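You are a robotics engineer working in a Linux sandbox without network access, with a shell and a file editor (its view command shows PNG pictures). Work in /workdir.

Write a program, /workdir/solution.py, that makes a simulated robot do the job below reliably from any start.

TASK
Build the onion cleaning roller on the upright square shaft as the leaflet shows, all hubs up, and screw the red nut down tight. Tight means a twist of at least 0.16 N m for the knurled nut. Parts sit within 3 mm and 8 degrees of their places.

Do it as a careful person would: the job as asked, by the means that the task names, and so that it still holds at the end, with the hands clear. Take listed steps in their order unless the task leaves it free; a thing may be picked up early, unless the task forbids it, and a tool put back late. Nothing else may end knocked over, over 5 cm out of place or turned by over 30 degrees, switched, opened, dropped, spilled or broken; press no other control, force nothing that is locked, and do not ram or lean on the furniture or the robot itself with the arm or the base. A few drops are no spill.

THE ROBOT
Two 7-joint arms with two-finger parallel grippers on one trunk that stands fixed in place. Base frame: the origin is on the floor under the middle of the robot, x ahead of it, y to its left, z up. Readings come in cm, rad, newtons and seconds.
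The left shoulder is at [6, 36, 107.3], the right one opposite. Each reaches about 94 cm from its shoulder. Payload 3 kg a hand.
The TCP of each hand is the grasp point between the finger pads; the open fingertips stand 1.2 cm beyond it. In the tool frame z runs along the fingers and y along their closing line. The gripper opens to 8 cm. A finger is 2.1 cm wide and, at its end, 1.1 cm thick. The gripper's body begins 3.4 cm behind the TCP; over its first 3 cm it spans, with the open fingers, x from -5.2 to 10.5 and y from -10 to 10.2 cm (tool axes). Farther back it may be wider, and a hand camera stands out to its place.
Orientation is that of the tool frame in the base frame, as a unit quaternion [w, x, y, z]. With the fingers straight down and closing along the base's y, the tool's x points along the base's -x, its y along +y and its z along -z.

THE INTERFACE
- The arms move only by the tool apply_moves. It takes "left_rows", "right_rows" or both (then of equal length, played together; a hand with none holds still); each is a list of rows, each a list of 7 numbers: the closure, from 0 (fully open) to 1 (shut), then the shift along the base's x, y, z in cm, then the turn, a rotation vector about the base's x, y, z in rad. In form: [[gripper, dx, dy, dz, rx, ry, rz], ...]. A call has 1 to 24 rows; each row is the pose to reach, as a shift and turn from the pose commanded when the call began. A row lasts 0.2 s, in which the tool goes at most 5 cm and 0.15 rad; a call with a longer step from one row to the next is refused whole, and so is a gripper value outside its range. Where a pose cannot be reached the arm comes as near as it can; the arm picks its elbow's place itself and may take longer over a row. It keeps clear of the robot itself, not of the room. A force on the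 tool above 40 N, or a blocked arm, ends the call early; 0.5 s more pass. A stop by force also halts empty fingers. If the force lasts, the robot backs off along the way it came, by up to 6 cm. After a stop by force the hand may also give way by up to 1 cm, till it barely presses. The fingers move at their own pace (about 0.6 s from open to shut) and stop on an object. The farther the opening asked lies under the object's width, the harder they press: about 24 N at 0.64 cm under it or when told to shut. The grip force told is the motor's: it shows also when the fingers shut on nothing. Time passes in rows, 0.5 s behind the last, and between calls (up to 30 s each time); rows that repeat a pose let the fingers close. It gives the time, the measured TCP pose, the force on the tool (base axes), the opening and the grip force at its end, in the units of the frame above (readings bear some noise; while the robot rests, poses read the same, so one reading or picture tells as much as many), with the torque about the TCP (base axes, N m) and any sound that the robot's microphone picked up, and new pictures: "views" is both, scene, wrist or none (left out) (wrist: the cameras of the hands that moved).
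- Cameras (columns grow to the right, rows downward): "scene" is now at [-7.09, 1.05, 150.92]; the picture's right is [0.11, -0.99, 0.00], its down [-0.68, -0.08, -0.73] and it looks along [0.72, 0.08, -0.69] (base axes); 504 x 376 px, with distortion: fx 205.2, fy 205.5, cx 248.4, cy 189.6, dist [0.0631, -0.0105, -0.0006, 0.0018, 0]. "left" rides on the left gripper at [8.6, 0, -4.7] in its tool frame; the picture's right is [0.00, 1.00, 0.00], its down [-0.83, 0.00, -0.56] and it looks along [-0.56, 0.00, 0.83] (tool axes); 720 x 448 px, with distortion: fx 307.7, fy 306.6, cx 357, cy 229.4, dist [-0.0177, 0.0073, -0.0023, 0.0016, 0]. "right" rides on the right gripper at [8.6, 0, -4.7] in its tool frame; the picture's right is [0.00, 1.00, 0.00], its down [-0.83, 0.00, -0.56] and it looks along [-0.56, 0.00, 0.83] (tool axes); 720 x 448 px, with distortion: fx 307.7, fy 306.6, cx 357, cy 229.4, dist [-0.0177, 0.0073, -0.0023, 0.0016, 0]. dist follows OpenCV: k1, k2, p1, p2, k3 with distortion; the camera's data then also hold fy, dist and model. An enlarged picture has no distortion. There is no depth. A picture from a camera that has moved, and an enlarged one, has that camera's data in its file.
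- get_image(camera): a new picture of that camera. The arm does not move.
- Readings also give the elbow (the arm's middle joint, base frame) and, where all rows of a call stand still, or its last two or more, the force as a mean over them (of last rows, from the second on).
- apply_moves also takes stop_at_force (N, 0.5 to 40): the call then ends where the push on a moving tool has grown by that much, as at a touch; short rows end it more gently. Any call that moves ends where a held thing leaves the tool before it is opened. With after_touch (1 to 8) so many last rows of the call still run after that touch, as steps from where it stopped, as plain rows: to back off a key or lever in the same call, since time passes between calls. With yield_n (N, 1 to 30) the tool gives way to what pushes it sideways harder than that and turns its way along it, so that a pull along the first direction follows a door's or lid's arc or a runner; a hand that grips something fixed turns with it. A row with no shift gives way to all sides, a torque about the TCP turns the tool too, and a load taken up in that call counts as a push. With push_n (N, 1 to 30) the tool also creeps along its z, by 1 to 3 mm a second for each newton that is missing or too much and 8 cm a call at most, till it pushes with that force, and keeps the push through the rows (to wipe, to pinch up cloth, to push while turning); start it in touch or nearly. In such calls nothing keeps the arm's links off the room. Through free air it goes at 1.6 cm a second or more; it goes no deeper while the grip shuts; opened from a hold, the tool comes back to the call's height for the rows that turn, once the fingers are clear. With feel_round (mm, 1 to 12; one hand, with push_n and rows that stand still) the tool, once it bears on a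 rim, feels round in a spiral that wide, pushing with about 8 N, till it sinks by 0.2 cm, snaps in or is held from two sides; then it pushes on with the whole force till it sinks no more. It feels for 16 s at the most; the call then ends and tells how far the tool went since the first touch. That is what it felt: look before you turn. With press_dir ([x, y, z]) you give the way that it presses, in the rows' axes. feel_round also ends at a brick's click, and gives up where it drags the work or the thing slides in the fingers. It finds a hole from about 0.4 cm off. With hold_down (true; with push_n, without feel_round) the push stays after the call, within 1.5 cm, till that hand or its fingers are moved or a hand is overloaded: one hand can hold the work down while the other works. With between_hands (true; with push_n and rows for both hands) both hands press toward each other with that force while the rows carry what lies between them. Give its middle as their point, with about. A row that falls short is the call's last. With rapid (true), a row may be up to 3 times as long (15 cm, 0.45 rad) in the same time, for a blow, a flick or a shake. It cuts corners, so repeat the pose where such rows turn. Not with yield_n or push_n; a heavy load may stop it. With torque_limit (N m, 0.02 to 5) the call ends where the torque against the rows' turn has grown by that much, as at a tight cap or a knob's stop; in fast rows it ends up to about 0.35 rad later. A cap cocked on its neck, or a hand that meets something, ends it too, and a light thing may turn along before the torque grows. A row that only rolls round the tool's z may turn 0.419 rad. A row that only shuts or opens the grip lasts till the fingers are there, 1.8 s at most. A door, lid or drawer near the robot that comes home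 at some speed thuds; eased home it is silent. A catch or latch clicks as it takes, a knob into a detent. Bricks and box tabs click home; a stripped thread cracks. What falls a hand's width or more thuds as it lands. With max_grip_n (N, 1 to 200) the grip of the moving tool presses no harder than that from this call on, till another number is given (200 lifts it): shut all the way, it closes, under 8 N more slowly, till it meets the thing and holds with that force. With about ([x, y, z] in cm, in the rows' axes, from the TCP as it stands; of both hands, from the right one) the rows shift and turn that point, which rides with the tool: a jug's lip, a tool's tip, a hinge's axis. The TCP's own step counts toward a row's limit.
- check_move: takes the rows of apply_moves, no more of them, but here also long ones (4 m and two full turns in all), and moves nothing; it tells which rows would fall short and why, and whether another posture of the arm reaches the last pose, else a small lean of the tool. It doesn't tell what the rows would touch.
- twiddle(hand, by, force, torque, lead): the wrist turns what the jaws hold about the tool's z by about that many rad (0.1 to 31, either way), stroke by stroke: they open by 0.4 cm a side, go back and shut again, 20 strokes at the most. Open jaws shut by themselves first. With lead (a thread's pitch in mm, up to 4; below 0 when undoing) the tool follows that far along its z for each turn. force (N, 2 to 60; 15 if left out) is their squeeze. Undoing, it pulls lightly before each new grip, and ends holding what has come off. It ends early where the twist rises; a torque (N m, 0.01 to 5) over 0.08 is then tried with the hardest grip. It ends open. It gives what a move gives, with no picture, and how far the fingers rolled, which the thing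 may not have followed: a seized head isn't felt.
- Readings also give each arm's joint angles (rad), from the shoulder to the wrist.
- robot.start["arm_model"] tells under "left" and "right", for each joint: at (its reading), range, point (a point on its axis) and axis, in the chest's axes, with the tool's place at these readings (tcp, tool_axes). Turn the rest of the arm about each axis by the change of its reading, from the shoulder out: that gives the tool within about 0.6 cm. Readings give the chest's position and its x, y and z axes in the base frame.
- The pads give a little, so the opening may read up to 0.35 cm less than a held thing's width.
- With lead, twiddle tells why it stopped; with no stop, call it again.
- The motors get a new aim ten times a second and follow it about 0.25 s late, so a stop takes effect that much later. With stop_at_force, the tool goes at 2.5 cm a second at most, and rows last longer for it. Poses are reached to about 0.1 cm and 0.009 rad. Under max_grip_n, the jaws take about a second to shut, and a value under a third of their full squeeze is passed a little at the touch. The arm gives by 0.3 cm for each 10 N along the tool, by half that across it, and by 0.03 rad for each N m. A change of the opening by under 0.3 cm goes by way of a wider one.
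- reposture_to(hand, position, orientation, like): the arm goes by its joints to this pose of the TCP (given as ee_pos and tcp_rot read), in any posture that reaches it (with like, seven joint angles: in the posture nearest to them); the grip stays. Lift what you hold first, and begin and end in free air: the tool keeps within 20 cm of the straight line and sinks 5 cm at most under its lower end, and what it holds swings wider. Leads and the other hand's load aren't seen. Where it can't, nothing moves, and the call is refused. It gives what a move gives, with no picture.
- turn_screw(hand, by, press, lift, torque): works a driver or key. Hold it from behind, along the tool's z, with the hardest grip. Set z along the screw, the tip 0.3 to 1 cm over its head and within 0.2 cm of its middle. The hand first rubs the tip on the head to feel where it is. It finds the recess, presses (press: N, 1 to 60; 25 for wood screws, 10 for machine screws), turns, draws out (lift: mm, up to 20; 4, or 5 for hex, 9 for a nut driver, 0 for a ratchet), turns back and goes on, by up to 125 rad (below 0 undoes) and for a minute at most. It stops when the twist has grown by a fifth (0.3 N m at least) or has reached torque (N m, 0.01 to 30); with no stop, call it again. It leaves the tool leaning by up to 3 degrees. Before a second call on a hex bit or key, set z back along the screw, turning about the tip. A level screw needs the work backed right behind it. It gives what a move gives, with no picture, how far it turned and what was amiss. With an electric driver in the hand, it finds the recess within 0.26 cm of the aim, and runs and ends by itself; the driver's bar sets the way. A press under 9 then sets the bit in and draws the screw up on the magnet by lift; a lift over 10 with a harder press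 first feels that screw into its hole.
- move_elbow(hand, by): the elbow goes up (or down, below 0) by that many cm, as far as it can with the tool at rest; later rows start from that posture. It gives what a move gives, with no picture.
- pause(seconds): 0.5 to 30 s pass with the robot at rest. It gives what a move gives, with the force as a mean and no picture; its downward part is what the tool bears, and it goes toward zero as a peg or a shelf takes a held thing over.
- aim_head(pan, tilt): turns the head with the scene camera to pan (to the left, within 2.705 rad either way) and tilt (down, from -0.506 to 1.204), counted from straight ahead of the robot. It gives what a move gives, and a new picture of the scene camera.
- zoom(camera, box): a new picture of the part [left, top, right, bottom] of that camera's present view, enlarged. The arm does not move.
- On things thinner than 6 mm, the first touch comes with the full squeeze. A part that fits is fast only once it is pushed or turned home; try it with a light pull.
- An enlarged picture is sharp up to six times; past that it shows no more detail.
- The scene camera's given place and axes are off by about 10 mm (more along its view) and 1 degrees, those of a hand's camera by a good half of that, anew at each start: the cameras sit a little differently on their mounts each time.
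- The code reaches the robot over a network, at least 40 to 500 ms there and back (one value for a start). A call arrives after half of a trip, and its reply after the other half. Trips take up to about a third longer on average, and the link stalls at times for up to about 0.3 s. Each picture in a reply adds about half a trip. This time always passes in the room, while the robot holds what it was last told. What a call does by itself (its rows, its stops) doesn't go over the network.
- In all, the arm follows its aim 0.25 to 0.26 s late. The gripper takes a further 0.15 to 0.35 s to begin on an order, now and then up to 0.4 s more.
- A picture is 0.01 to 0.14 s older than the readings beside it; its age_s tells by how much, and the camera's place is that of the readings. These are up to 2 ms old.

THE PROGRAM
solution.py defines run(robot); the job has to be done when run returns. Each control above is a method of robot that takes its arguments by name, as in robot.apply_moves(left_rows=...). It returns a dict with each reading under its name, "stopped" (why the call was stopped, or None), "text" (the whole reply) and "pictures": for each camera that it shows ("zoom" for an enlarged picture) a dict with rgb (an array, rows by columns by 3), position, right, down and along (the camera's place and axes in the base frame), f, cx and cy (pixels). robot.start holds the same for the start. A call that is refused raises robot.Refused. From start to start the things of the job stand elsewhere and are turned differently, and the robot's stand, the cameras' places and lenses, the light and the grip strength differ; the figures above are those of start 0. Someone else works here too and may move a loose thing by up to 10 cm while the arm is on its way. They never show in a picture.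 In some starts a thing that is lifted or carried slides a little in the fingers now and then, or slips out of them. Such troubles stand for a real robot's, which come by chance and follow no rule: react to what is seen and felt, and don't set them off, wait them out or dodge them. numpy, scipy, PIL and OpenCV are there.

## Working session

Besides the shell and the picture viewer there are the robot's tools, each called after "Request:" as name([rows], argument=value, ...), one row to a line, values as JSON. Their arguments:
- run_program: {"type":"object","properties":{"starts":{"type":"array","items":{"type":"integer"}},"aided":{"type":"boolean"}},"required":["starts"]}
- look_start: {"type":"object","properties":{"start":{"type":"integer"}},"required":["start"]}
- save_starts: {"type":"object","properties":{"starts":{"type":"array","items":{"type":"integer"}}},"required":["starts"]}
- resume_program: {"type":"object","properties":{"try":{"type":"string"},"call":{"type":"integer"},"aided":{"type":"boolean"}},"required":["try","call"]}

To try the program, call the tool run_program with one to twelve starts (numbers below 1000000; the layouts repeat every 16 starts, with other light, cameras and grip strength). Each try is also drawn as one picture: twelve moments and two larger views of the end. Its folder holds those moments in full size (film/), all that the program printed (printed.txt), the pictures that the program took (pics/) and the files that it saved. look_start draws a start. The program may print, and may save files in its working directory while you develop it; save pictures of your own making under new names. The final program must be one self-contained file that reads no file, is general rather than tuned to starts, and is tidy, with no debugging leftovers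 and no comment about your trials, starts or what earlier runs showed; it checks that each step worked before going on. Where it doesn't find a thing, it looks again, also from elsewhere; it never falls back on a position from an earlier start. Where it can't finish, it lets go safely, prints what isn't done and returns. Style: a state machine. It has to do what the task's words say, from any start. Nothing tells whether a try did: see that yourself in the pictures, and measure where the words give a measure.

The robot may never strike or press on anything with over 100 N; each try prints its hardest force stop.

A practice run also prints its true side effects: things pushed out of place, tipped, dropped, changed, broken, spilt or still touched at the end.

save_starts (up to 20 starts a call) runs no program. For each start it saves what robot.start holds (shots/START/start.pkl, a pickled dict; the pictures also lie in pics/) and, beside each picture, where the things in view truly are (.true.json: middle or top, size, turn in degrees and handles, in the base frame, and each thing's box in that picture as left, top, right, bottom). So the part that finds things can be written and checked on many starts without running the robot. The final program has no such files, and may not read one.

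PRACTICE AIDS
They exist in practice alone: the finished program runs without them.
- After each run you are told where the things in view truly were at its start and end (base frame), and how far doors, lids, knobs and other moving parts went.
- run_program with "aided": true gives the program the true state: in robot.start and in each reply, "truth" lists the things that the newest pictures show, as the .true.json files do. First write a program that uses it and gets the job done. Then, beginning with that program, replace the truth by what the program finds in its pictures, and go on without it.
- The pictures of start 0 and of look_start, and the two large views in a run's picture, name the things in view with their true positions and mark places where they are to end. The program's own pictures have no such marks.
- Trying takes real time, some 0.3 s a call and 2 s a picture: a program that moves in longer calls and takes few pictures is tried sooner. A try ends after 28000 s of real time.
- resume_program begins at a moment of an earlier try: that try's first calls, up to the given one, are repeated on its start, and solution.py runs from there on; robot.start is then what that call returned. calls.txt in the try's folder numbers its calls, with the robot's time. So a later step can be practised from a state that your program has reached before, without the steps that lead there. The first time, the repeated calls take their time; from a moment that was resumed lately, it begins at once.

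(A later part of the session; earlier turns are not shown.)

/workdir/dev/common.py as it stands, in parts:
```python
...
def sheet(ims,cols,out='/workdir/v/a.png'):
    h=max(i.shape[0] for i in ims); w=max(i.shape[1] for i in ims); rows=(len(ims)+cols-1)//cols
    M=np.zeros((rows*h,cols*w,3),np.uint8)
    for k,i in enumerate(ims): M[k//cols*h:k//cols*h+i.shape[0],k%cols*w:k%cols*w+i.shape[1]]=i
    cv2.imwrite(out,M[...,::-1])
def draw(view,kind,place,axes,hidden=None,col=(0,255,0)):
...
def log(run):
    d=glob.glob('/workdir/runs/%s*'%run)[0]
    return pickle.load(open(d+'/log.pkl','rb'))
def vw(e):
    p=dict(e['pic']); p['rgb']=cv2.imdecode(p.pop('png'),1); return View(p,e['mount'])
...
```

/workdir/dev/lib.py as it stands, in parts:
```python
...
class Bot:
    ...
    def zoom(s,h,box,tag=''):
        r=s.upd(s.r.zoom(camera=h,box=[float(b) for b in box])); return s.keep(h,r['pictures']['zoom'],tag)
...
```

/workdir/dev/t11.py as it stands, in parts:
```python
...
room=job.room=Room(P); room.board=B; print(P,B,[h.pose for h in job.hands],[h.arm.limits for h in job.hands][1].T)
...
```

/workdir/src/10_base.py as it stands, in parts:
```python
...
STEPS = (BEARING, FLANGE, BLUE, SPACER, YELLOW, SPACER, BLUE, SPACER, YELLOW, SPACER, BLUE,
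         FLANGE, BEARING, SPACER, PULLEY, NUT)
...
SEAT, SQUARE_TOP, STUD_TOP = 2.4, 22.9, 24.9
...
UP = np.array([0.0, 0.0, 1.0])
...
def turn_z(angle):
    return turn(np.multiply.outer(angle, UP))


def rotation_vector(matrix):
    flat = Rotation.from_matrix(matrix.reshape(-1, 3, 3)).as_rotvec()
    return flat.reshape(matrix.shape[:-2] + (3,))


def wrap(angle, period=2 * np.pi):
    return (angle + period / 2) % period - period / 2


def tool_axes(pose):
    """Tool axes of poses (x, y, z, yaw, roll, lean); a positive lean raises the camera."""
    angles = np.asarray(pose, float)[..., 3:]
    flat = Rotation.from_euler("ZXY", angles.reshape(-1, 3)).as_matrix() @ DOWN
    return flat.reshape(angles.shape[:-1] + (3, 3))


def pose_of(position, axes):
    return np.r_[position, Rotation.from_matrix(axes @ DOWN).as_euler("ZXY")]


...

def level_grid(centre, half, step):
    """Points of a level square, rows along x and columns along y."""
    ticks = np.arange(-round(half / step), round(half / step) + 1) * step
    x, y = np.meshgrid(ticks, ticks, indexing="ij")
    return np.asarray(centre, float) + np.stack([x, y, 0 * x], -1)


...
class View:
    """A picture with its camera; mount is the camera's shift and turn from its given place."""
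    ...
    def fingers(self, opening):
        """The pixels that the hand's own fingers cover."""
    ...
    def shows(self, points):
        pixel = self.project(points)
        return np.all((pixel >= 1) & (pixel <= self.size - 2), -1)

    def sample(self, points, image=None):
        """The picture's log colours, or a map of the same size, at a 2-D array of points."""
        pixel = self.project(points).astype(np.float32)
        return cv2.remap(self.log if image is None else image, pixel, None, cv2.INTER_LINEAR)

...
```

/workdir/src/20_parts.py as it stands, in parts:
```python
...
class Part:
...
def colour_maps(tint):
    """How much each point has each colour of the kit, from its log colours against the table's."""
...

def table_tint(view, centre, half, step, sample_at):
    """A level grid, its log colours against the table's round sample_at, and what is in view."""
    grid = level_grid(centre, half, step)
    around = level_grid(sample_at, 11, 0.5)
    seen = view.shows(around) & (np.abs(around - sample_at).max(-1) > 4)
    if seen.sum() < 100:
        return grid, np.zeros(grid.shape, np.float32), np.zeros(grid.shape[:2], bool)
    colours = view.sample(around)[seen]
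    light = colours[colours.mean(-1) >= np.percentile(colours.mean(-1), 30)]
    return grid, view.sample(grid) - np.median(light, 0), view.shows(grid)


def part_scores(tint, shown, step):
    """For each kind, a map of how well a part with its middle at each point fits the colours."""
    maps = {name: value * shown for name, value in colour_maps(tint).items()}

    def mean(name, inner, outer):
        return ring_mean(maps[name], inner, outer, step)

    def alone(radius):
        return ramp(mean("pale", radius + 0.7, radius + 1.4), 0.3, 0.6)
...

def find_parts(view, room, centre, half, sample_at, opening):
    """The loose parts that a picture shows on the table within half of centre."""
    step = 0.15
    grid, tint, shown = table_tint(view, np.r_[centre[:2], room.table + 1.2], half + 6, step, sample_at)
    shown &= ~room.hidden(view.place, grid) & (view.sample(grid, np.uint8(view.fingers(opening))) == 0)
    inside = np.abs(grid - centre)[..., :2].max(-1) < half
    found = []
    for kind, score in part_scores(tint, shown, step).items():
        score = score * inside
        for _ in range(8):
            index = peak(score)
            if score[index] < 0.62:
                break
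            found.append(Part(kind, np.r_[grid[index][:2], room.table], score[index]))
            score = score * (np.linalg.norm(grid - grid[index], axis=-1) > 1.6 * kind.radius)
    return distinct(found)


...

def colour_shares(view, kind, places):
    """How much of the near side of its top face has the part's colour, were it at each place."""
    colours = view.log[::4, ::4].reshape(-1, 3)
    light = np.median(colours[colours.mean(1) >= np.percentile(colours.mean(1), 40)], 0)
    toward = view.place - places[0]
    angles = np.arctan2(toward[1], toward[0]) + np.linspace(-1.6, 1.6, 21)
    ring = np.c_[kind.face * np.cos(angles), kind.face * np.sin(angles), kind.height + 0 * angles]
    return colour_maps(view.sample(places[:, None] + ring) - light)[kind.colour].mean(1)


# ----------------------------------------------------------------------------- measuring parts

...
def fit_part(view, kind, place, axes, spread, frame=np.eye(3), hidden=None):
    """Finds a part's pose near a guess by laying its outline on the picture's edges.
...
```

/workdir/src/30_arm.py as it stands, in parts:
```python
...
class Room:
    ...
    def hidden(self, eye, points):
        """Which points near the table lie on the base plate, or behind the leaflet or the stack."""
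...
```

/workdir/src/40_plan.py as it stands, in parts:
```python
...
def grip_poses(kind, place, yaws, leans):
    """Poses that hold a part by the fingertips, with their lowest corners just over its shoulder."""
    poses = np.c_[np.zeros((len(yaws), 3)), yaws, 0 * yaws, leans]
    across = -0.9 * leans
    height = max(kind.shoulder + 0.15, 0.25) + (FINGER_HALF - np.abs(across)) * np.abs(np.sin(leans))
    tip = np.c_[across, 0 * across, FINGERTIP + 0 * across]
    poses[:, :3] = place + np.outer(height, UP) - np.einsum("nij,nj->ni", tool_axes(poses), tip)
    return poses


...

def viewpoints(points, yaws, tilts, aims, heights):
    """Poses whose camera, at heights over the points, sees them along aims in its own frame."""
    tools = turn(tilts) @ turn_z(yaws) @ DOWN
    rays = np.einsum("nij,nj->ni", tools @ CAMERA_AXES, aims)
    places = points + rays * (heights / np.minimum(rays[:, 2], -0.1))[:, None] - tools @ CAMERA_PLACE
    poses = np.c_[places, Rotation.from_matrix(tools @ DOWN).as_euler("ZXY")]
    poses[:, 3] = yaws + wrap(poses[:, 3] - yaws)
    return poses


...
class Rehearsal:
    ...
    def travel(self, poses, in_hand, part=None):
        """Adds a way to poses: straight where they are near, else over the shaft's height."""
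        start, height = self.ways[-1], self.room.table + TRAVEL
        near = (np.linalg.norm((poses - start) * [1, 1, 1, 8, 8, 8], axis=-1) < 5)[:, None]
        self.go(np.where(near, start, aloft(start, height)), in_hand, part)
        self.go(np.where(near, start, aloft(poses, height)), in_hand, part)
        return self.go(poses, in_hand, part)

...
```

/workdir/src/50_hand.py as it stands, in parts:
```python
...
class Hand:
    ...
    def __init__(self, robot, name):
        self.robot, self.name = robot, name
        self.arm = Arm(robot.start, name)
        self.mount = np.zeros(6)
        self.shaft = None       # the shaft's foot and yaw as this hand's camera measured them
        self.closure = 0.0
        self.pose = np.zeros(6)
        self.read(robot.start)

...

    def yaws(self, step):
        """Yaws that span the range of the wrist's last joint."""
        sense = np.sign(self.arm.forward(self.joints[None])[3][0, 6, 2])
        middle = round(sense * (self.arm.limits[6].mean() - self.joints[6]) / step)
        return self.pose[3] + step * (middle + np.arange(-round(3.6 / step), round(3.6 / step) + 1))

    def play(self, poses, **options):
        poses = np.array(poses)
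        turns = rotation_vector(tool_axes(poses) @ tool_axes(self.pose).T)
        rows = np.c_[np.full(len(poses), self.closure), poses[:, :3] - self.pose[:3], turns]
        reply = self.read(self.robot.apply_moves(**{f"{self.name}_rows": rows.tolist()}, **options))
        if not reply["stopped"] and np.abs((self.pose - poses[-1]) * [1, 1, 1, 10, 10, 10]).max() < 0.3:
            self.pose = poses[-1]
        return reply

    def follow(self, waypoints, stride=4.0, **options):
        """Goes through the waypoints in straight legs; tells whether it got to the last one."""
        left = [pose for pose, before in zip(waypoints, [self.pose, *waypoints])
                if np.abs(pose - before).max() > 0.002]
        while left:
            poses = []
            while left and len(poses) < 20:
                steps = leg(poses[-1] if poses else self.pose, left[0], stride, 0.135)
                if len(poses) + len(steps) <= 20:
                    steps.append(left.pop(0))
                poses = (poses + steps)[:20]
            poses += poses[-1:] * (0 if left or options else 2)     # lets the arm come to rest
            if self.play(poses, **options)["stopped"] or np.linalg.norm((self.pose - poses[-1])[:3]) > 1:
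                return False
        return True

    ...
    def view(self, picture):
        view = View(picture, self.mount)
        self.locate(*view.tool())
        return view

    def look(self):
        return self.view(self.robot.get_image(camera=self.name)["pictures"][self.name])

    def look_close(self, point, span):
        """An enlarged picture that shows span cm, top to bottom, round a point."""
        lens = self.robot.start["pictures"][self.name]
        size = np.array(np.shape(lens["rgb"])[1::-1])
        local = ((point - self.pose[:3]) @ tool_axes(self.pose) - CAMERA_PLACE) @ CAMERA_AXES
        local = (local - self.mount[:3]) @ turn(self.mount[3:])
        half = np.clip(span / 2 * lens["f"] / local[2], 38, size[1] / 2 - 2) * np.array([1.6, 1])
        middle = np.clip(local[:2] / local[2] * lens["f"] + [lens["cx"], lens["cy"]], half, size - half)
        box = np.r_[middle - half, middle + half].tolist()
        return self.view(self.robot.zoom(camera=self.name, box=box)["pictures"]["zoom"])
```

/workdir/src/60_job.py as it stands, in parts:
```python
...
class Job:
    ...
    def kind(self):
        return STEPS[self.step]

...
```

```bash
cd /workdir/dev && cat > t14.py <<'E'
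from common import *
ims=[]
for run in sys.argv[1:]:
  for e in log(run):
    if e['f']=='fit_part' and e['state']=='check':
        v=vw(e); out=[]
        for st in (e['step'],e['step']+1):
            if st>15: continue
            k=STEPS[st]; seat=SEAT+sum(x.height for x in STEPS[:st]); p0=e['foot']+UP*seat
            p,a,sc=fit_part(v,k,p0,turn_z(e['yaw']),(0.06,0.06,0.8,0,0,0.03),hidden=v.fingers(e['opening']))
            out.append('%-13s dz %5.2f sc %.2f col %.2f col0 %.2f'%(k.name,p[2]-p0[2],sc,colour_shares(v,k,p[None])[0],colour_shares(v,k,p0[None])[0]))
            if st==e['step'] and st in (0,1,3,6,7,9,12,13,15): ims.append(cv2.resize(draw(v,k,p,a),None,fx=.6,fy=.6))
        print(run,e['step'],' || absent: '.join(out))
sheet(ims,3)
E
python3 t14.py 008 010_start1
```

```text
008 0 ball bearing  dz -0.21 sc 0.51 col 1.00 col0 1.00 || absent: end flange    dz -0.40 sc 0.36 col 0.04 col0 0.39
008 1 end flange    dz  0.05 sc 0.45 col 1.00 col0 1.00 || absent: blue star     dz -0.80 sc 0.14 col 0.00 col0 0.00
008 2 blue star     dz -0.15 sc 0.56 col 1.00 col0 1.00 || absent: white spacer  dz -0.35 sc 0.27 col 0.00 col0 0.04
008 3 white spacer  dz  0.13 sc 0.58 col 1.00 col0 1.00 || absent: yellow star   dz -0.80 sc 0.24 col 0.00 col0 0.00
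008 4 yellow star   dz -0.07 sc 0.63 col 1.00 col0 1.00 || absent: white spacer  dz -0.32 sc 0.32 col 0.00 col0 0.00
008 5 white spacer  dz  0.07 sc 0.57 col 1.00 col0 1.00 || absent: blue star     dz -0.80 sc 0.26 col 0.00 col0 0.00
008 6 blue star     dz -0.15 sc 0.55 col 0.97 col0 0.97 || absent: white spacer  dz -0.79 sc 0.27 col 0.00 col0 0.00
008 7 white spacer  dz -0.23 sc 0.55 col 1.00 col0 1.00 || absent: yellow star   dz -0.43 sc 0.17 col 0.00 col0 0.00
008 8 yellow star   dz -0.14 sc 0.62 col 1.00 col0 1.00 || absent: white spacer  dz -0.65 sc 0.25 col 0.00 col0 0.00
008 9 white spacer  dz -0.32 sc 0.52 col 1.00 col0 1.00 || absent: blue star     dz -0.77 sc 0.19 col 0.00 col0 0.10
008 10 blue star     dz -0.21 sc 0.57 col 1.00 col0 1.00 || absent: end flange    dz -0.78 sc 0.21 col 0.00 col0 0.07
008 11 end flange    dz -0.17 sc 0.41 col 1.00 col0 1.00 || absent: ball bearing  dz -0.77 sc 0.22 col 0.00 col0 0.00
008 12 ball bearing  dz -0.20 sc 0.56 col 1.00 col0 1.00 || absent: white spacer  dz -0.19 sc 0.35 col 0.16 col0 0.10
008 13 white spacer  dz -0.37 sc 0.56 col 1.00 col0 1.00 || absent: drive pulley  dz -0.75 sc 0.34 col 0.00 col0 0.00
008 14 drive pulley  dz -0.14 sc 0.76 col 1.00 col0 1.00 || absent: knurled nut   dz -0.23 sc 0.26 col 0.00 col0 0.00
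008 15 knurled nut   dz -0.45 sc 0.35 col 0.00 col0 0.00
010_start1 0 ball bearing  dz  0.12 sc 0.58 col 1.00 col0 1.00 || absent: end flange    dz -0.15 sc 0.35 col 0.03 col0 0.30
010_start1 1 end flange    dz  0.19 sc 0.42 col 0.95 col0 0.95 || absent: blue star     dz -0.80 sc 0.16 col 0.00 col0 0.00
010_start1 2 blue star     dz  0.09 sc 0.56 col 1.00 col0 1.00 || absent: white spacer  dz -0.46 sc 0.29 col 0.00 col0 0.00
010_start1 3 white spacer  dz  0.22 sc 0.60 col 1.00 col0 1.00 || absent: yellow star   dz -0.80 sc 0.26 col 0.00 col0 0.00
010_start1 4 yellow star   dz  0.01 sc 0.65 col 1.00 col0 1.00 || absent: white spacer  dz -0.61 sc 0.32 col 0.00 col0 0.00
010_start1 5 white spacer  dz  0.22 sc 0.58 col 1.00 col0 1.00 || absent: blue star     dz -0.80 sc 0.26 col 0.00 col0 0.00
010_start1 6 blue star     dz  0.02 sc 0.55 col 1.00 col0 1.00 || absent: white spacer  dz -0.27 sc 0.31 col 0.00 col0 0.00
010_start1 7 white spacer  dz -0.28 sc 0.57 col 1.00 col0 1.00 || absent: yellow star   dz -0.80 sc 0.21 col 0.00 col0 0.05
010_start1 8 yellow star   dz -0.03 sc 0.52 col 1.00 col0 1.00 || absent: white spacer  dz -0.77 sc 0.29 col 0.00 col0 0.00
010_start1 9 white spacer  dz -0.21 sc 0.56 col 1.00 col0 1.00 || absent: blue star     dz -0.58 sc 0.19 col 0.00 col0 0.06
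010_start1 10 blue star     dz -0.11 sc 0.59 col 0.99 col0 0.98 || absent: end flange    dz  0.61 sc 0.26 col 0.02 col0 0.02
010_start1 11 end flange    dz  0.02 sc 0.47 col 1.00 col0 1.00 || absent: ball bearing  dz  0.21 sc 0.28 col 0.00 col0 0.00
010_start1 12 ball bearing  dz -0.14 sc 0.60 col 1.00 col0 1.00 || absent: white spacer  dz -0.13 sc 0.37 col 0.05 col0 0.05
010_start1 13 white spacer  dz -0.13 sc 0.59 col 1.00 col0 1.00 || absent: drive pulley  dz -0.79 sc 0.35 col 0.00 col0 0.00
010_start1 14 drive pulley  dz  0.01 sc 0.80 col 1.00 col0 1.00 || absent: knurled nut   dz -0.59 sc 0.35 col 0.00 col0 0.00
010_start1 15 knurled nut   dz -0.05 sc 0.67 col 1.00 col0 1.00
```

View /workdir/v/a.png

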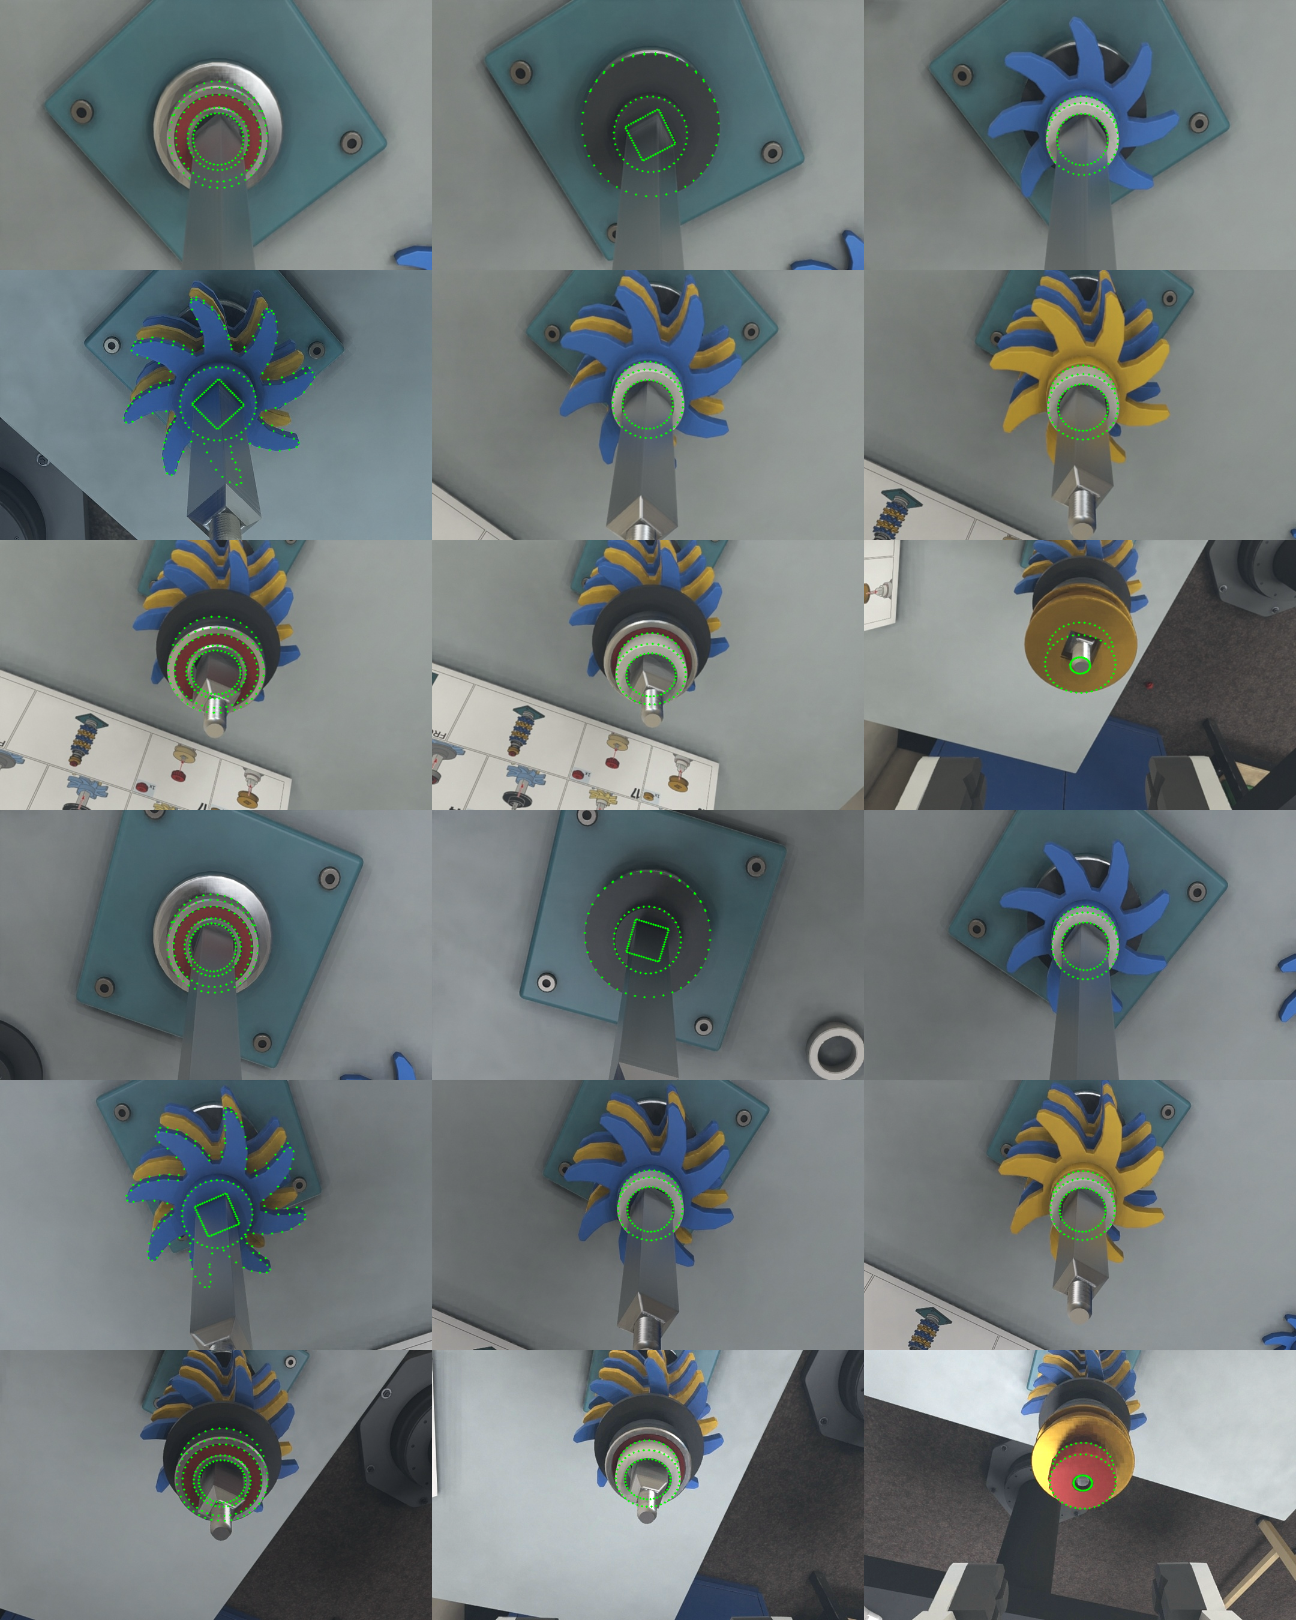

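```bash
cd /workdir && python3 - <<'E'
p='src/50_hand.py'; s=open(p).read()
a=s.index("        self.pose = np.zeros(6)"); b=s.index("    def yaws")
s=s[:a]+'''        self.pose = np.zeros(6)     # as commanded
        self.reset(robot.start)

    def read(self, reply):
        w, x, y, z = reply[f"{self.name}_tcp_rot"]
        self.measured = pose_of(reply[f"{self.name}_ee_pos"], Rotation.from_quat([x, y, z, w]).as_matrix())
        self.measured[3] = self.pose[3] + wrap(self.measured[3] - self.pose[3])
        self.joints = np.array(reply[f"{self.name}_joint angles"], float)
        self.opening = reply[f"{self.name}_gripper_width"]

    def reset(self, reply):
        """Takes the measured pose for the commanded one."""
        self.read(reply)
        self.pose, self.readings = self.measured, 1
        return reply

'''+s[b:]
a=s.index("    def play"); b=s.index("    def follow")
s=s[:a]+'''    def play(self, poses, **options):
        """Plays poses as rows; tells whether the last one was reached."""
        poses, start = np.array(poses), self.pose
        turns = rotation_vector(tool_axes(poses) @ tool_axes(start).T)
        rows = np.c_[np.full(len(poses), self.closure), poses[:, :3] - start[:3], turns]
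        reply = self.robot.apply_moves(**{f"{self.name}_rows": rows.tolist()}, **options)
        self.pose = poses[-1]
        self.read(reply)
        reached = not reply["stopped"] and apart(self.measured, self.pose) < 0.8
        if reached:     # the mean of the arm's small errors corrects what is taken to be commanded
            self.readings = min(self.readings + 1, 8)
            self.pose = self.pose + (self.measured - self.pose) / self.readings
        else:
            self.reset(reply)
        if "row's line" in (reply["stopped"] or ""):
            line = poses[-1] - start
            self.pose = start + line * ((self.measured - start)[:3] @ line[:3]) / (line[:3] @ line[:3])
        return reached

'''+s[b:]
s=s.replace('''                if np.abs(pose - before).max() > 0.002]''','''                if apart(pose, before) > 0.05]''')
s=s.replace('''            if self.play(poses, **options)["stopped"] or np.linalg.norm((self.pose - poses[-1])[:3]) > 1:
                return False''','''            if not self.play(poses, **options):
                return False''')
a=s.index("    def view"); b=s.index("    def look_close")
s=s[:a]+'''    def look(self):
        return View(self.robot.get_image(camera=self.name)["pictures"][self.name], self.mount)

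'''+s[b:]
s=s.replace("((point - self.pose[:3]) @ tool_axes(self.pose)","((point - self.measured[:3]) @ tool_axes(self.measured)")
s=s.replace('''self.view(self.robot.zoom(camera=self.name, box=box)["pictures"]["zoom"])''','''View(self.robot.zoom(camera=self.name, box=box)["pictures"]["zoom"], self.mount)''')
open(p,'w').write(s)

p='src/10_base.py'; s=open(p).read()
s=s.replace('''def level_grid(''','''def apart(poses, others):
    """How far poses lie apart, with a turn counted as the arc that it sweeps at 8 cm."""
    return np.linalg.norm((poses - others) * [1, 1, 1, 8, 8, 8], axis=-1)


def level_grid(''')
open(p,'w').write(s)
p='src/40_plan.py'; s=open(p).read()
s=s.replace("(np.linalg.norm((poses - start) * [1, 1, 1, 8, 8, 8], axis=-1) < 5)[:, None]","(apart(poses, start) < 5)[:, None]")
s=s.replace("max(kind.shoulder + 0.15, 0.25)","kind.shoulder + 0.2")
open(p,'w').write(s)

p='src/20_parts.py'; s=open(p).read()
a=s.index("def table_tint"); b=s.index("def part_scores")
s=s[:a]+'''def table_colour(view, points):
    """The table's log colour from points on it, or the picture's own where these are out of view."""
    colours = view.sample(points)[view.shows(points)]
    if len(colours) < 40:
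        colours = view.log[::4, ::4].reshape(-1, 3)
    return np.median(colours[colours.mean(1) >= np.percentile(colours.mean(1), 35)], 0)


'''+s[b:]
s=s.replace('''    grid, tint, shown = table_tint(view, np.r_[centre[:2], room.table + 1.2], half + 6, step, sample_at)
    shown &= ~room.hidden(view.place, grid) & (view.sample(grid, np.uint8(view.fingers(opening))) == 0)
''','''    grid = level_grid(np.r_[centre[:2], room.table + 1.2], half + 6, step)
    tint = view.sample(grid) - table_colour(view, room.bare_table(centre))
    shown = (view.shows(grid) & ~room.hidden(view.place, grid)
             & (view.sample(grid, np.uint8(view.fingers(opening))) == 0))
''').replace("def find_parts(view, room, centre, half, sample_at, opening)","def find_parts(view, room, centre, half, opening)")
a=s.index("def colour_shares"); b=s.index("# ----------------------------------------------------------------------------- measuring")
s=s[:a]+'''def colour_share(view, room, kind, place):
    """How much of the near side of its top face has the part's colour, were it at this place."""
    toward = view.place - place
    angles = np.arctan2(toward[1], toward[0]) + np.linspace(-1.6, 1.6, 21)
    ring = place + np.c_[kind.face * np.cos(angles), kind.face * np.sin(angles), kind.height + 0 * angles]
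    tint = view.sample(ring[None]) - table_colour(view, room.bare_table(place))
    return colour_maps(tint)[kind.colour].mean()


'''+s[b:]
open(p,'w').write(s)
E
cat dev/t11.py; cat dev/t4.py; python3 - <<'E'
import pickle,numpy as np
np.set_printoptions(precision=1,suppress=True,linewidth=200)
L=pickle.load(open('/workdir/dev/layouts.pkl','rb')); print(type(L)); 
for k,v in L.items(): print(k,v)
E
```

```text
from common import *
L=pickle.load(open('/workdir/dev/layouts.pkl','rb'))
class R: pass
s=14
r=R(); r.start=start(s); job=Job(r); P,B=L[s]; P=P.copy(); P[2]=74; B=B.copy(); B[2]=74
room=job.room=Room(P); room.board=B; print(P,B,[h.pose for h in job.hands],[h.arm.limits for h in job.hands][1].T)
allp=[Part(KN[t['name']],np.r_[t['centre'][:2],74.]) for t in truth(s)]
for kind,xy,step in [(YELLOW,(90.2,-11.4),4),(YELLOW,(92.8,-43.6),8),(BLUE,(91.9,-25.3),10),(PULLEY,(33.9,-38.4),14),(NUT,(36,-25.7),15)]:
    job.step=step; room.stack=job.seat; room.stack_radius=4.1
    p=Part(kind,np.r_[xy,74.]); room.parts=[p]
    for h in job.hands:
        yaws,leans=pairs(h.yaws(.1),(0,.2,.4,.5,.6,.7,.8)); poses=grip_poses(kind,p.place,yaws,leans)
        J=np.tile(h.joints,(len(poses),1)); last=np.tile(h.pose,(len(poses),1)); minsl=np.ones(len(poses))
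        hov=backed_off(poses,7)
        for w in (aloft(hov,104.4),hov,poses):
            for st in leg(last,w,3.5,.25):
                J=h.arm.toward(h.arm.toward(J,st),st); minsl=np.minimum(minsl,h.arm.slack(J,st))
            last=w
        sl=h.arm.slack(J,poses); c,rad=h.arm.balls(J,finger_balls(4.6))
        bd=(room.board_distance(c)-rad).min(1); fx=(room.fixture_distance(c)-rad).min(1); tb=(c[:,16:,2]-74-rad[16:]).min(1)
        sc=np.minimum(np.minimum(minsl*10,bd-1.2),np.minimum(fx-.8,tb-1))
        print(kind.name,xy,h.name,'plan',job.plan_grip(h,p) is not None)
        for i in np.argsort(-sc)[:3]:
            if sc[i]>-6: print('    yaw %.1f lean %.1f slack %.2f/%.2f board %.1f shaft %.1f table %.1f'%(yaws[i],leans[i],minsl[i],sl[i],bd[i],fx[i],tb[i]),J[i])
from common import *
L=pickle.load(open('/workdir/dev/layouts.pkl','rb'))
class R: pass
for s in map(int,sys.argv[1:]):
    r=R(); r.start=start(s); job=Job(r); P,B=L[s]; P=P.copy(); P[2]=74; B=B.copy(); B[2]=74
    room=job.room=Room(P,B)
    room.parts=[Part(KN[t['name']],np.r_[t['centre'][:2],74.]) for t in truth(s)]
    line=[]; t0=time.time()
    for step,kind in enumerate(STEPS):
        job.step=step; room.stack=job.seat; room.stack_radius=4.1 if step>2 else 2.9
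        parts=sorted((p for p in room.parts if p.kind is kind),key=lambda p:np.linalg.norm(p.place-room.foot))
        if not parts: line.append('(%s unseen)'%kind.name); continue
        res=None
        for plan,h,p in ((plan,h,p) for plan in (job.plan_grip,job.plan_drag) for p in parts for h in job.by_distance(p.place)):
            res=plan(h,p)
            if res: break
        if not res: line.append('**FAIL %s %s**'%(kind.name,p.place[:2]))
        elif len(res)>4: line.append('DRAG %s%s:%.1f/%.1f by %s'%(h.name[0],p.place[:2].round().astype(int).tolist(),res[-1][3],res[-1][5],(res[-1]-res[3])[:2]))
        elif res[-1][5]>0.1 or np.sign(h.arm.shoulder[1])!=np.sign(p.place[1]-P[1]): line.append('%s%s:%.1f/%.2f'%(h.name[0],p.place[:2].round().astype(int).tolist(),res[-1][3],res[-1][5]))
        room.parts.remove(p)
    print(s,round(time.time()-t0),' '.join(line),flush=True)
<class 'dict'>
0 (array([67.5,  4.5, 74. ]), array([85.5,  1.5, 74. ,  0. ]))
1 (array([67.,  4., 74.]), array([86.5,  2.5, 74. ,  0. ]))
2 (array([67.5,  5. , 74. ]), array([88. ,  2.5, 74. ,  0.1]))
3 (array([67.,  5., 74.]), array([89. ,  2.5, 74. ,  6.3]))
4 (array([68.5,  3.5, 74. ]), array([89. ,  1. , 74. ,  0.1]))
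5 (array([67.5,  4. , 74. ]), array([87.5,  4. , 74. ,  0.1]))
6 (array([67.,  4., 74.]), array([88.,  4., 74.,  0.]))
7 (array([68. ,  4.5, 74. ]), array([90.5,  1. , 74. ,  0. ]))
8 (array([67.5,  4. , 74. ]), array([87. ,  3. , 74. ,  6.3]))
9 (array([68.5,  2.5, 74. ]), array([88.5,  5. , 74. ,  0. ]))
10 (array([67.5,  4. , 74. ]), array([88. ,  5.5, 74. ,  6.2]))
11 (array([67. ,  3.5, 74. ]), array([89.5,  3. , 74. ,  0.1]))
12 (array([67.5,  3.5, 74. ]), array([87. ,  2. , 74. ,  0.1]))
13 (array([68.,  4., 74.]), array([86. ,  0.5, 74. ,  0.1]))
14 (array([ 64. , -17.5,  74. ]), array([ 65.5, -37. ,  74. ,   4.6]))
15 (array([67., 14., 74.]), array([86. , 14. , 74. ,  0.1]))
```

```bash
cd /workdir && python3 - <<'E'
import cv2,json
ims=[cv2.imread('shots/14/pics/000_%s.png'%c) for c in ('scene','left','right')]
import numpy as np
a=cv2.resize(ims[0],None,fx=2.2,fy=2.2); print(a.shape)
M=np.zeros((896,1108+720,3),np.uint8); M[:a.shape[0],:1108]=a[:,:1108]; M[:448,1108:]=ims[1]; M[448:,1108:]=ims[2]
cv2.imwrite('v/a.png',M)
seen={}
for c in ['scene','left','right']:
    for t in json.load(open('shots/14/pics/000_%s.true.json'%c))['things']: seen[tuple(t['centre'])]=t['name']
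print(seen)
E
```

```text
(827, 1109, 3)
{(62.8, -30.9, 74.6): 'ball bearing', (54.2, -25.4, 74.6): 'end flange', (77.7, -13.8, 74.9): 'blue star', (54.5, -15.1, 74.5): 'white spacer', (90.2, -11.4, 74.9): 'yellow star', (48.1, -10.7, 74.5): 'white spacer', (91.9, -25.3, 74.9): 'blue star', (40.9, -8.5, 74.5): 'white spacer', (92.8, -43.6, 74.9): 'yellow star', (31.8, -10.9, 74.5): 'white spacer', (80.9, -28.7, 74.9): 'blue star', (44.2, -27.2, 74.6): 'end flange', (44.0, -17.8, 74.6): 'ball bearing', (37.4, -17.7, 74.5): 'white spacer', (33.9, -38.4, 74.8): 'drive pulley', (36.0, -25.7, 74.8): 'knurled nut'}
```

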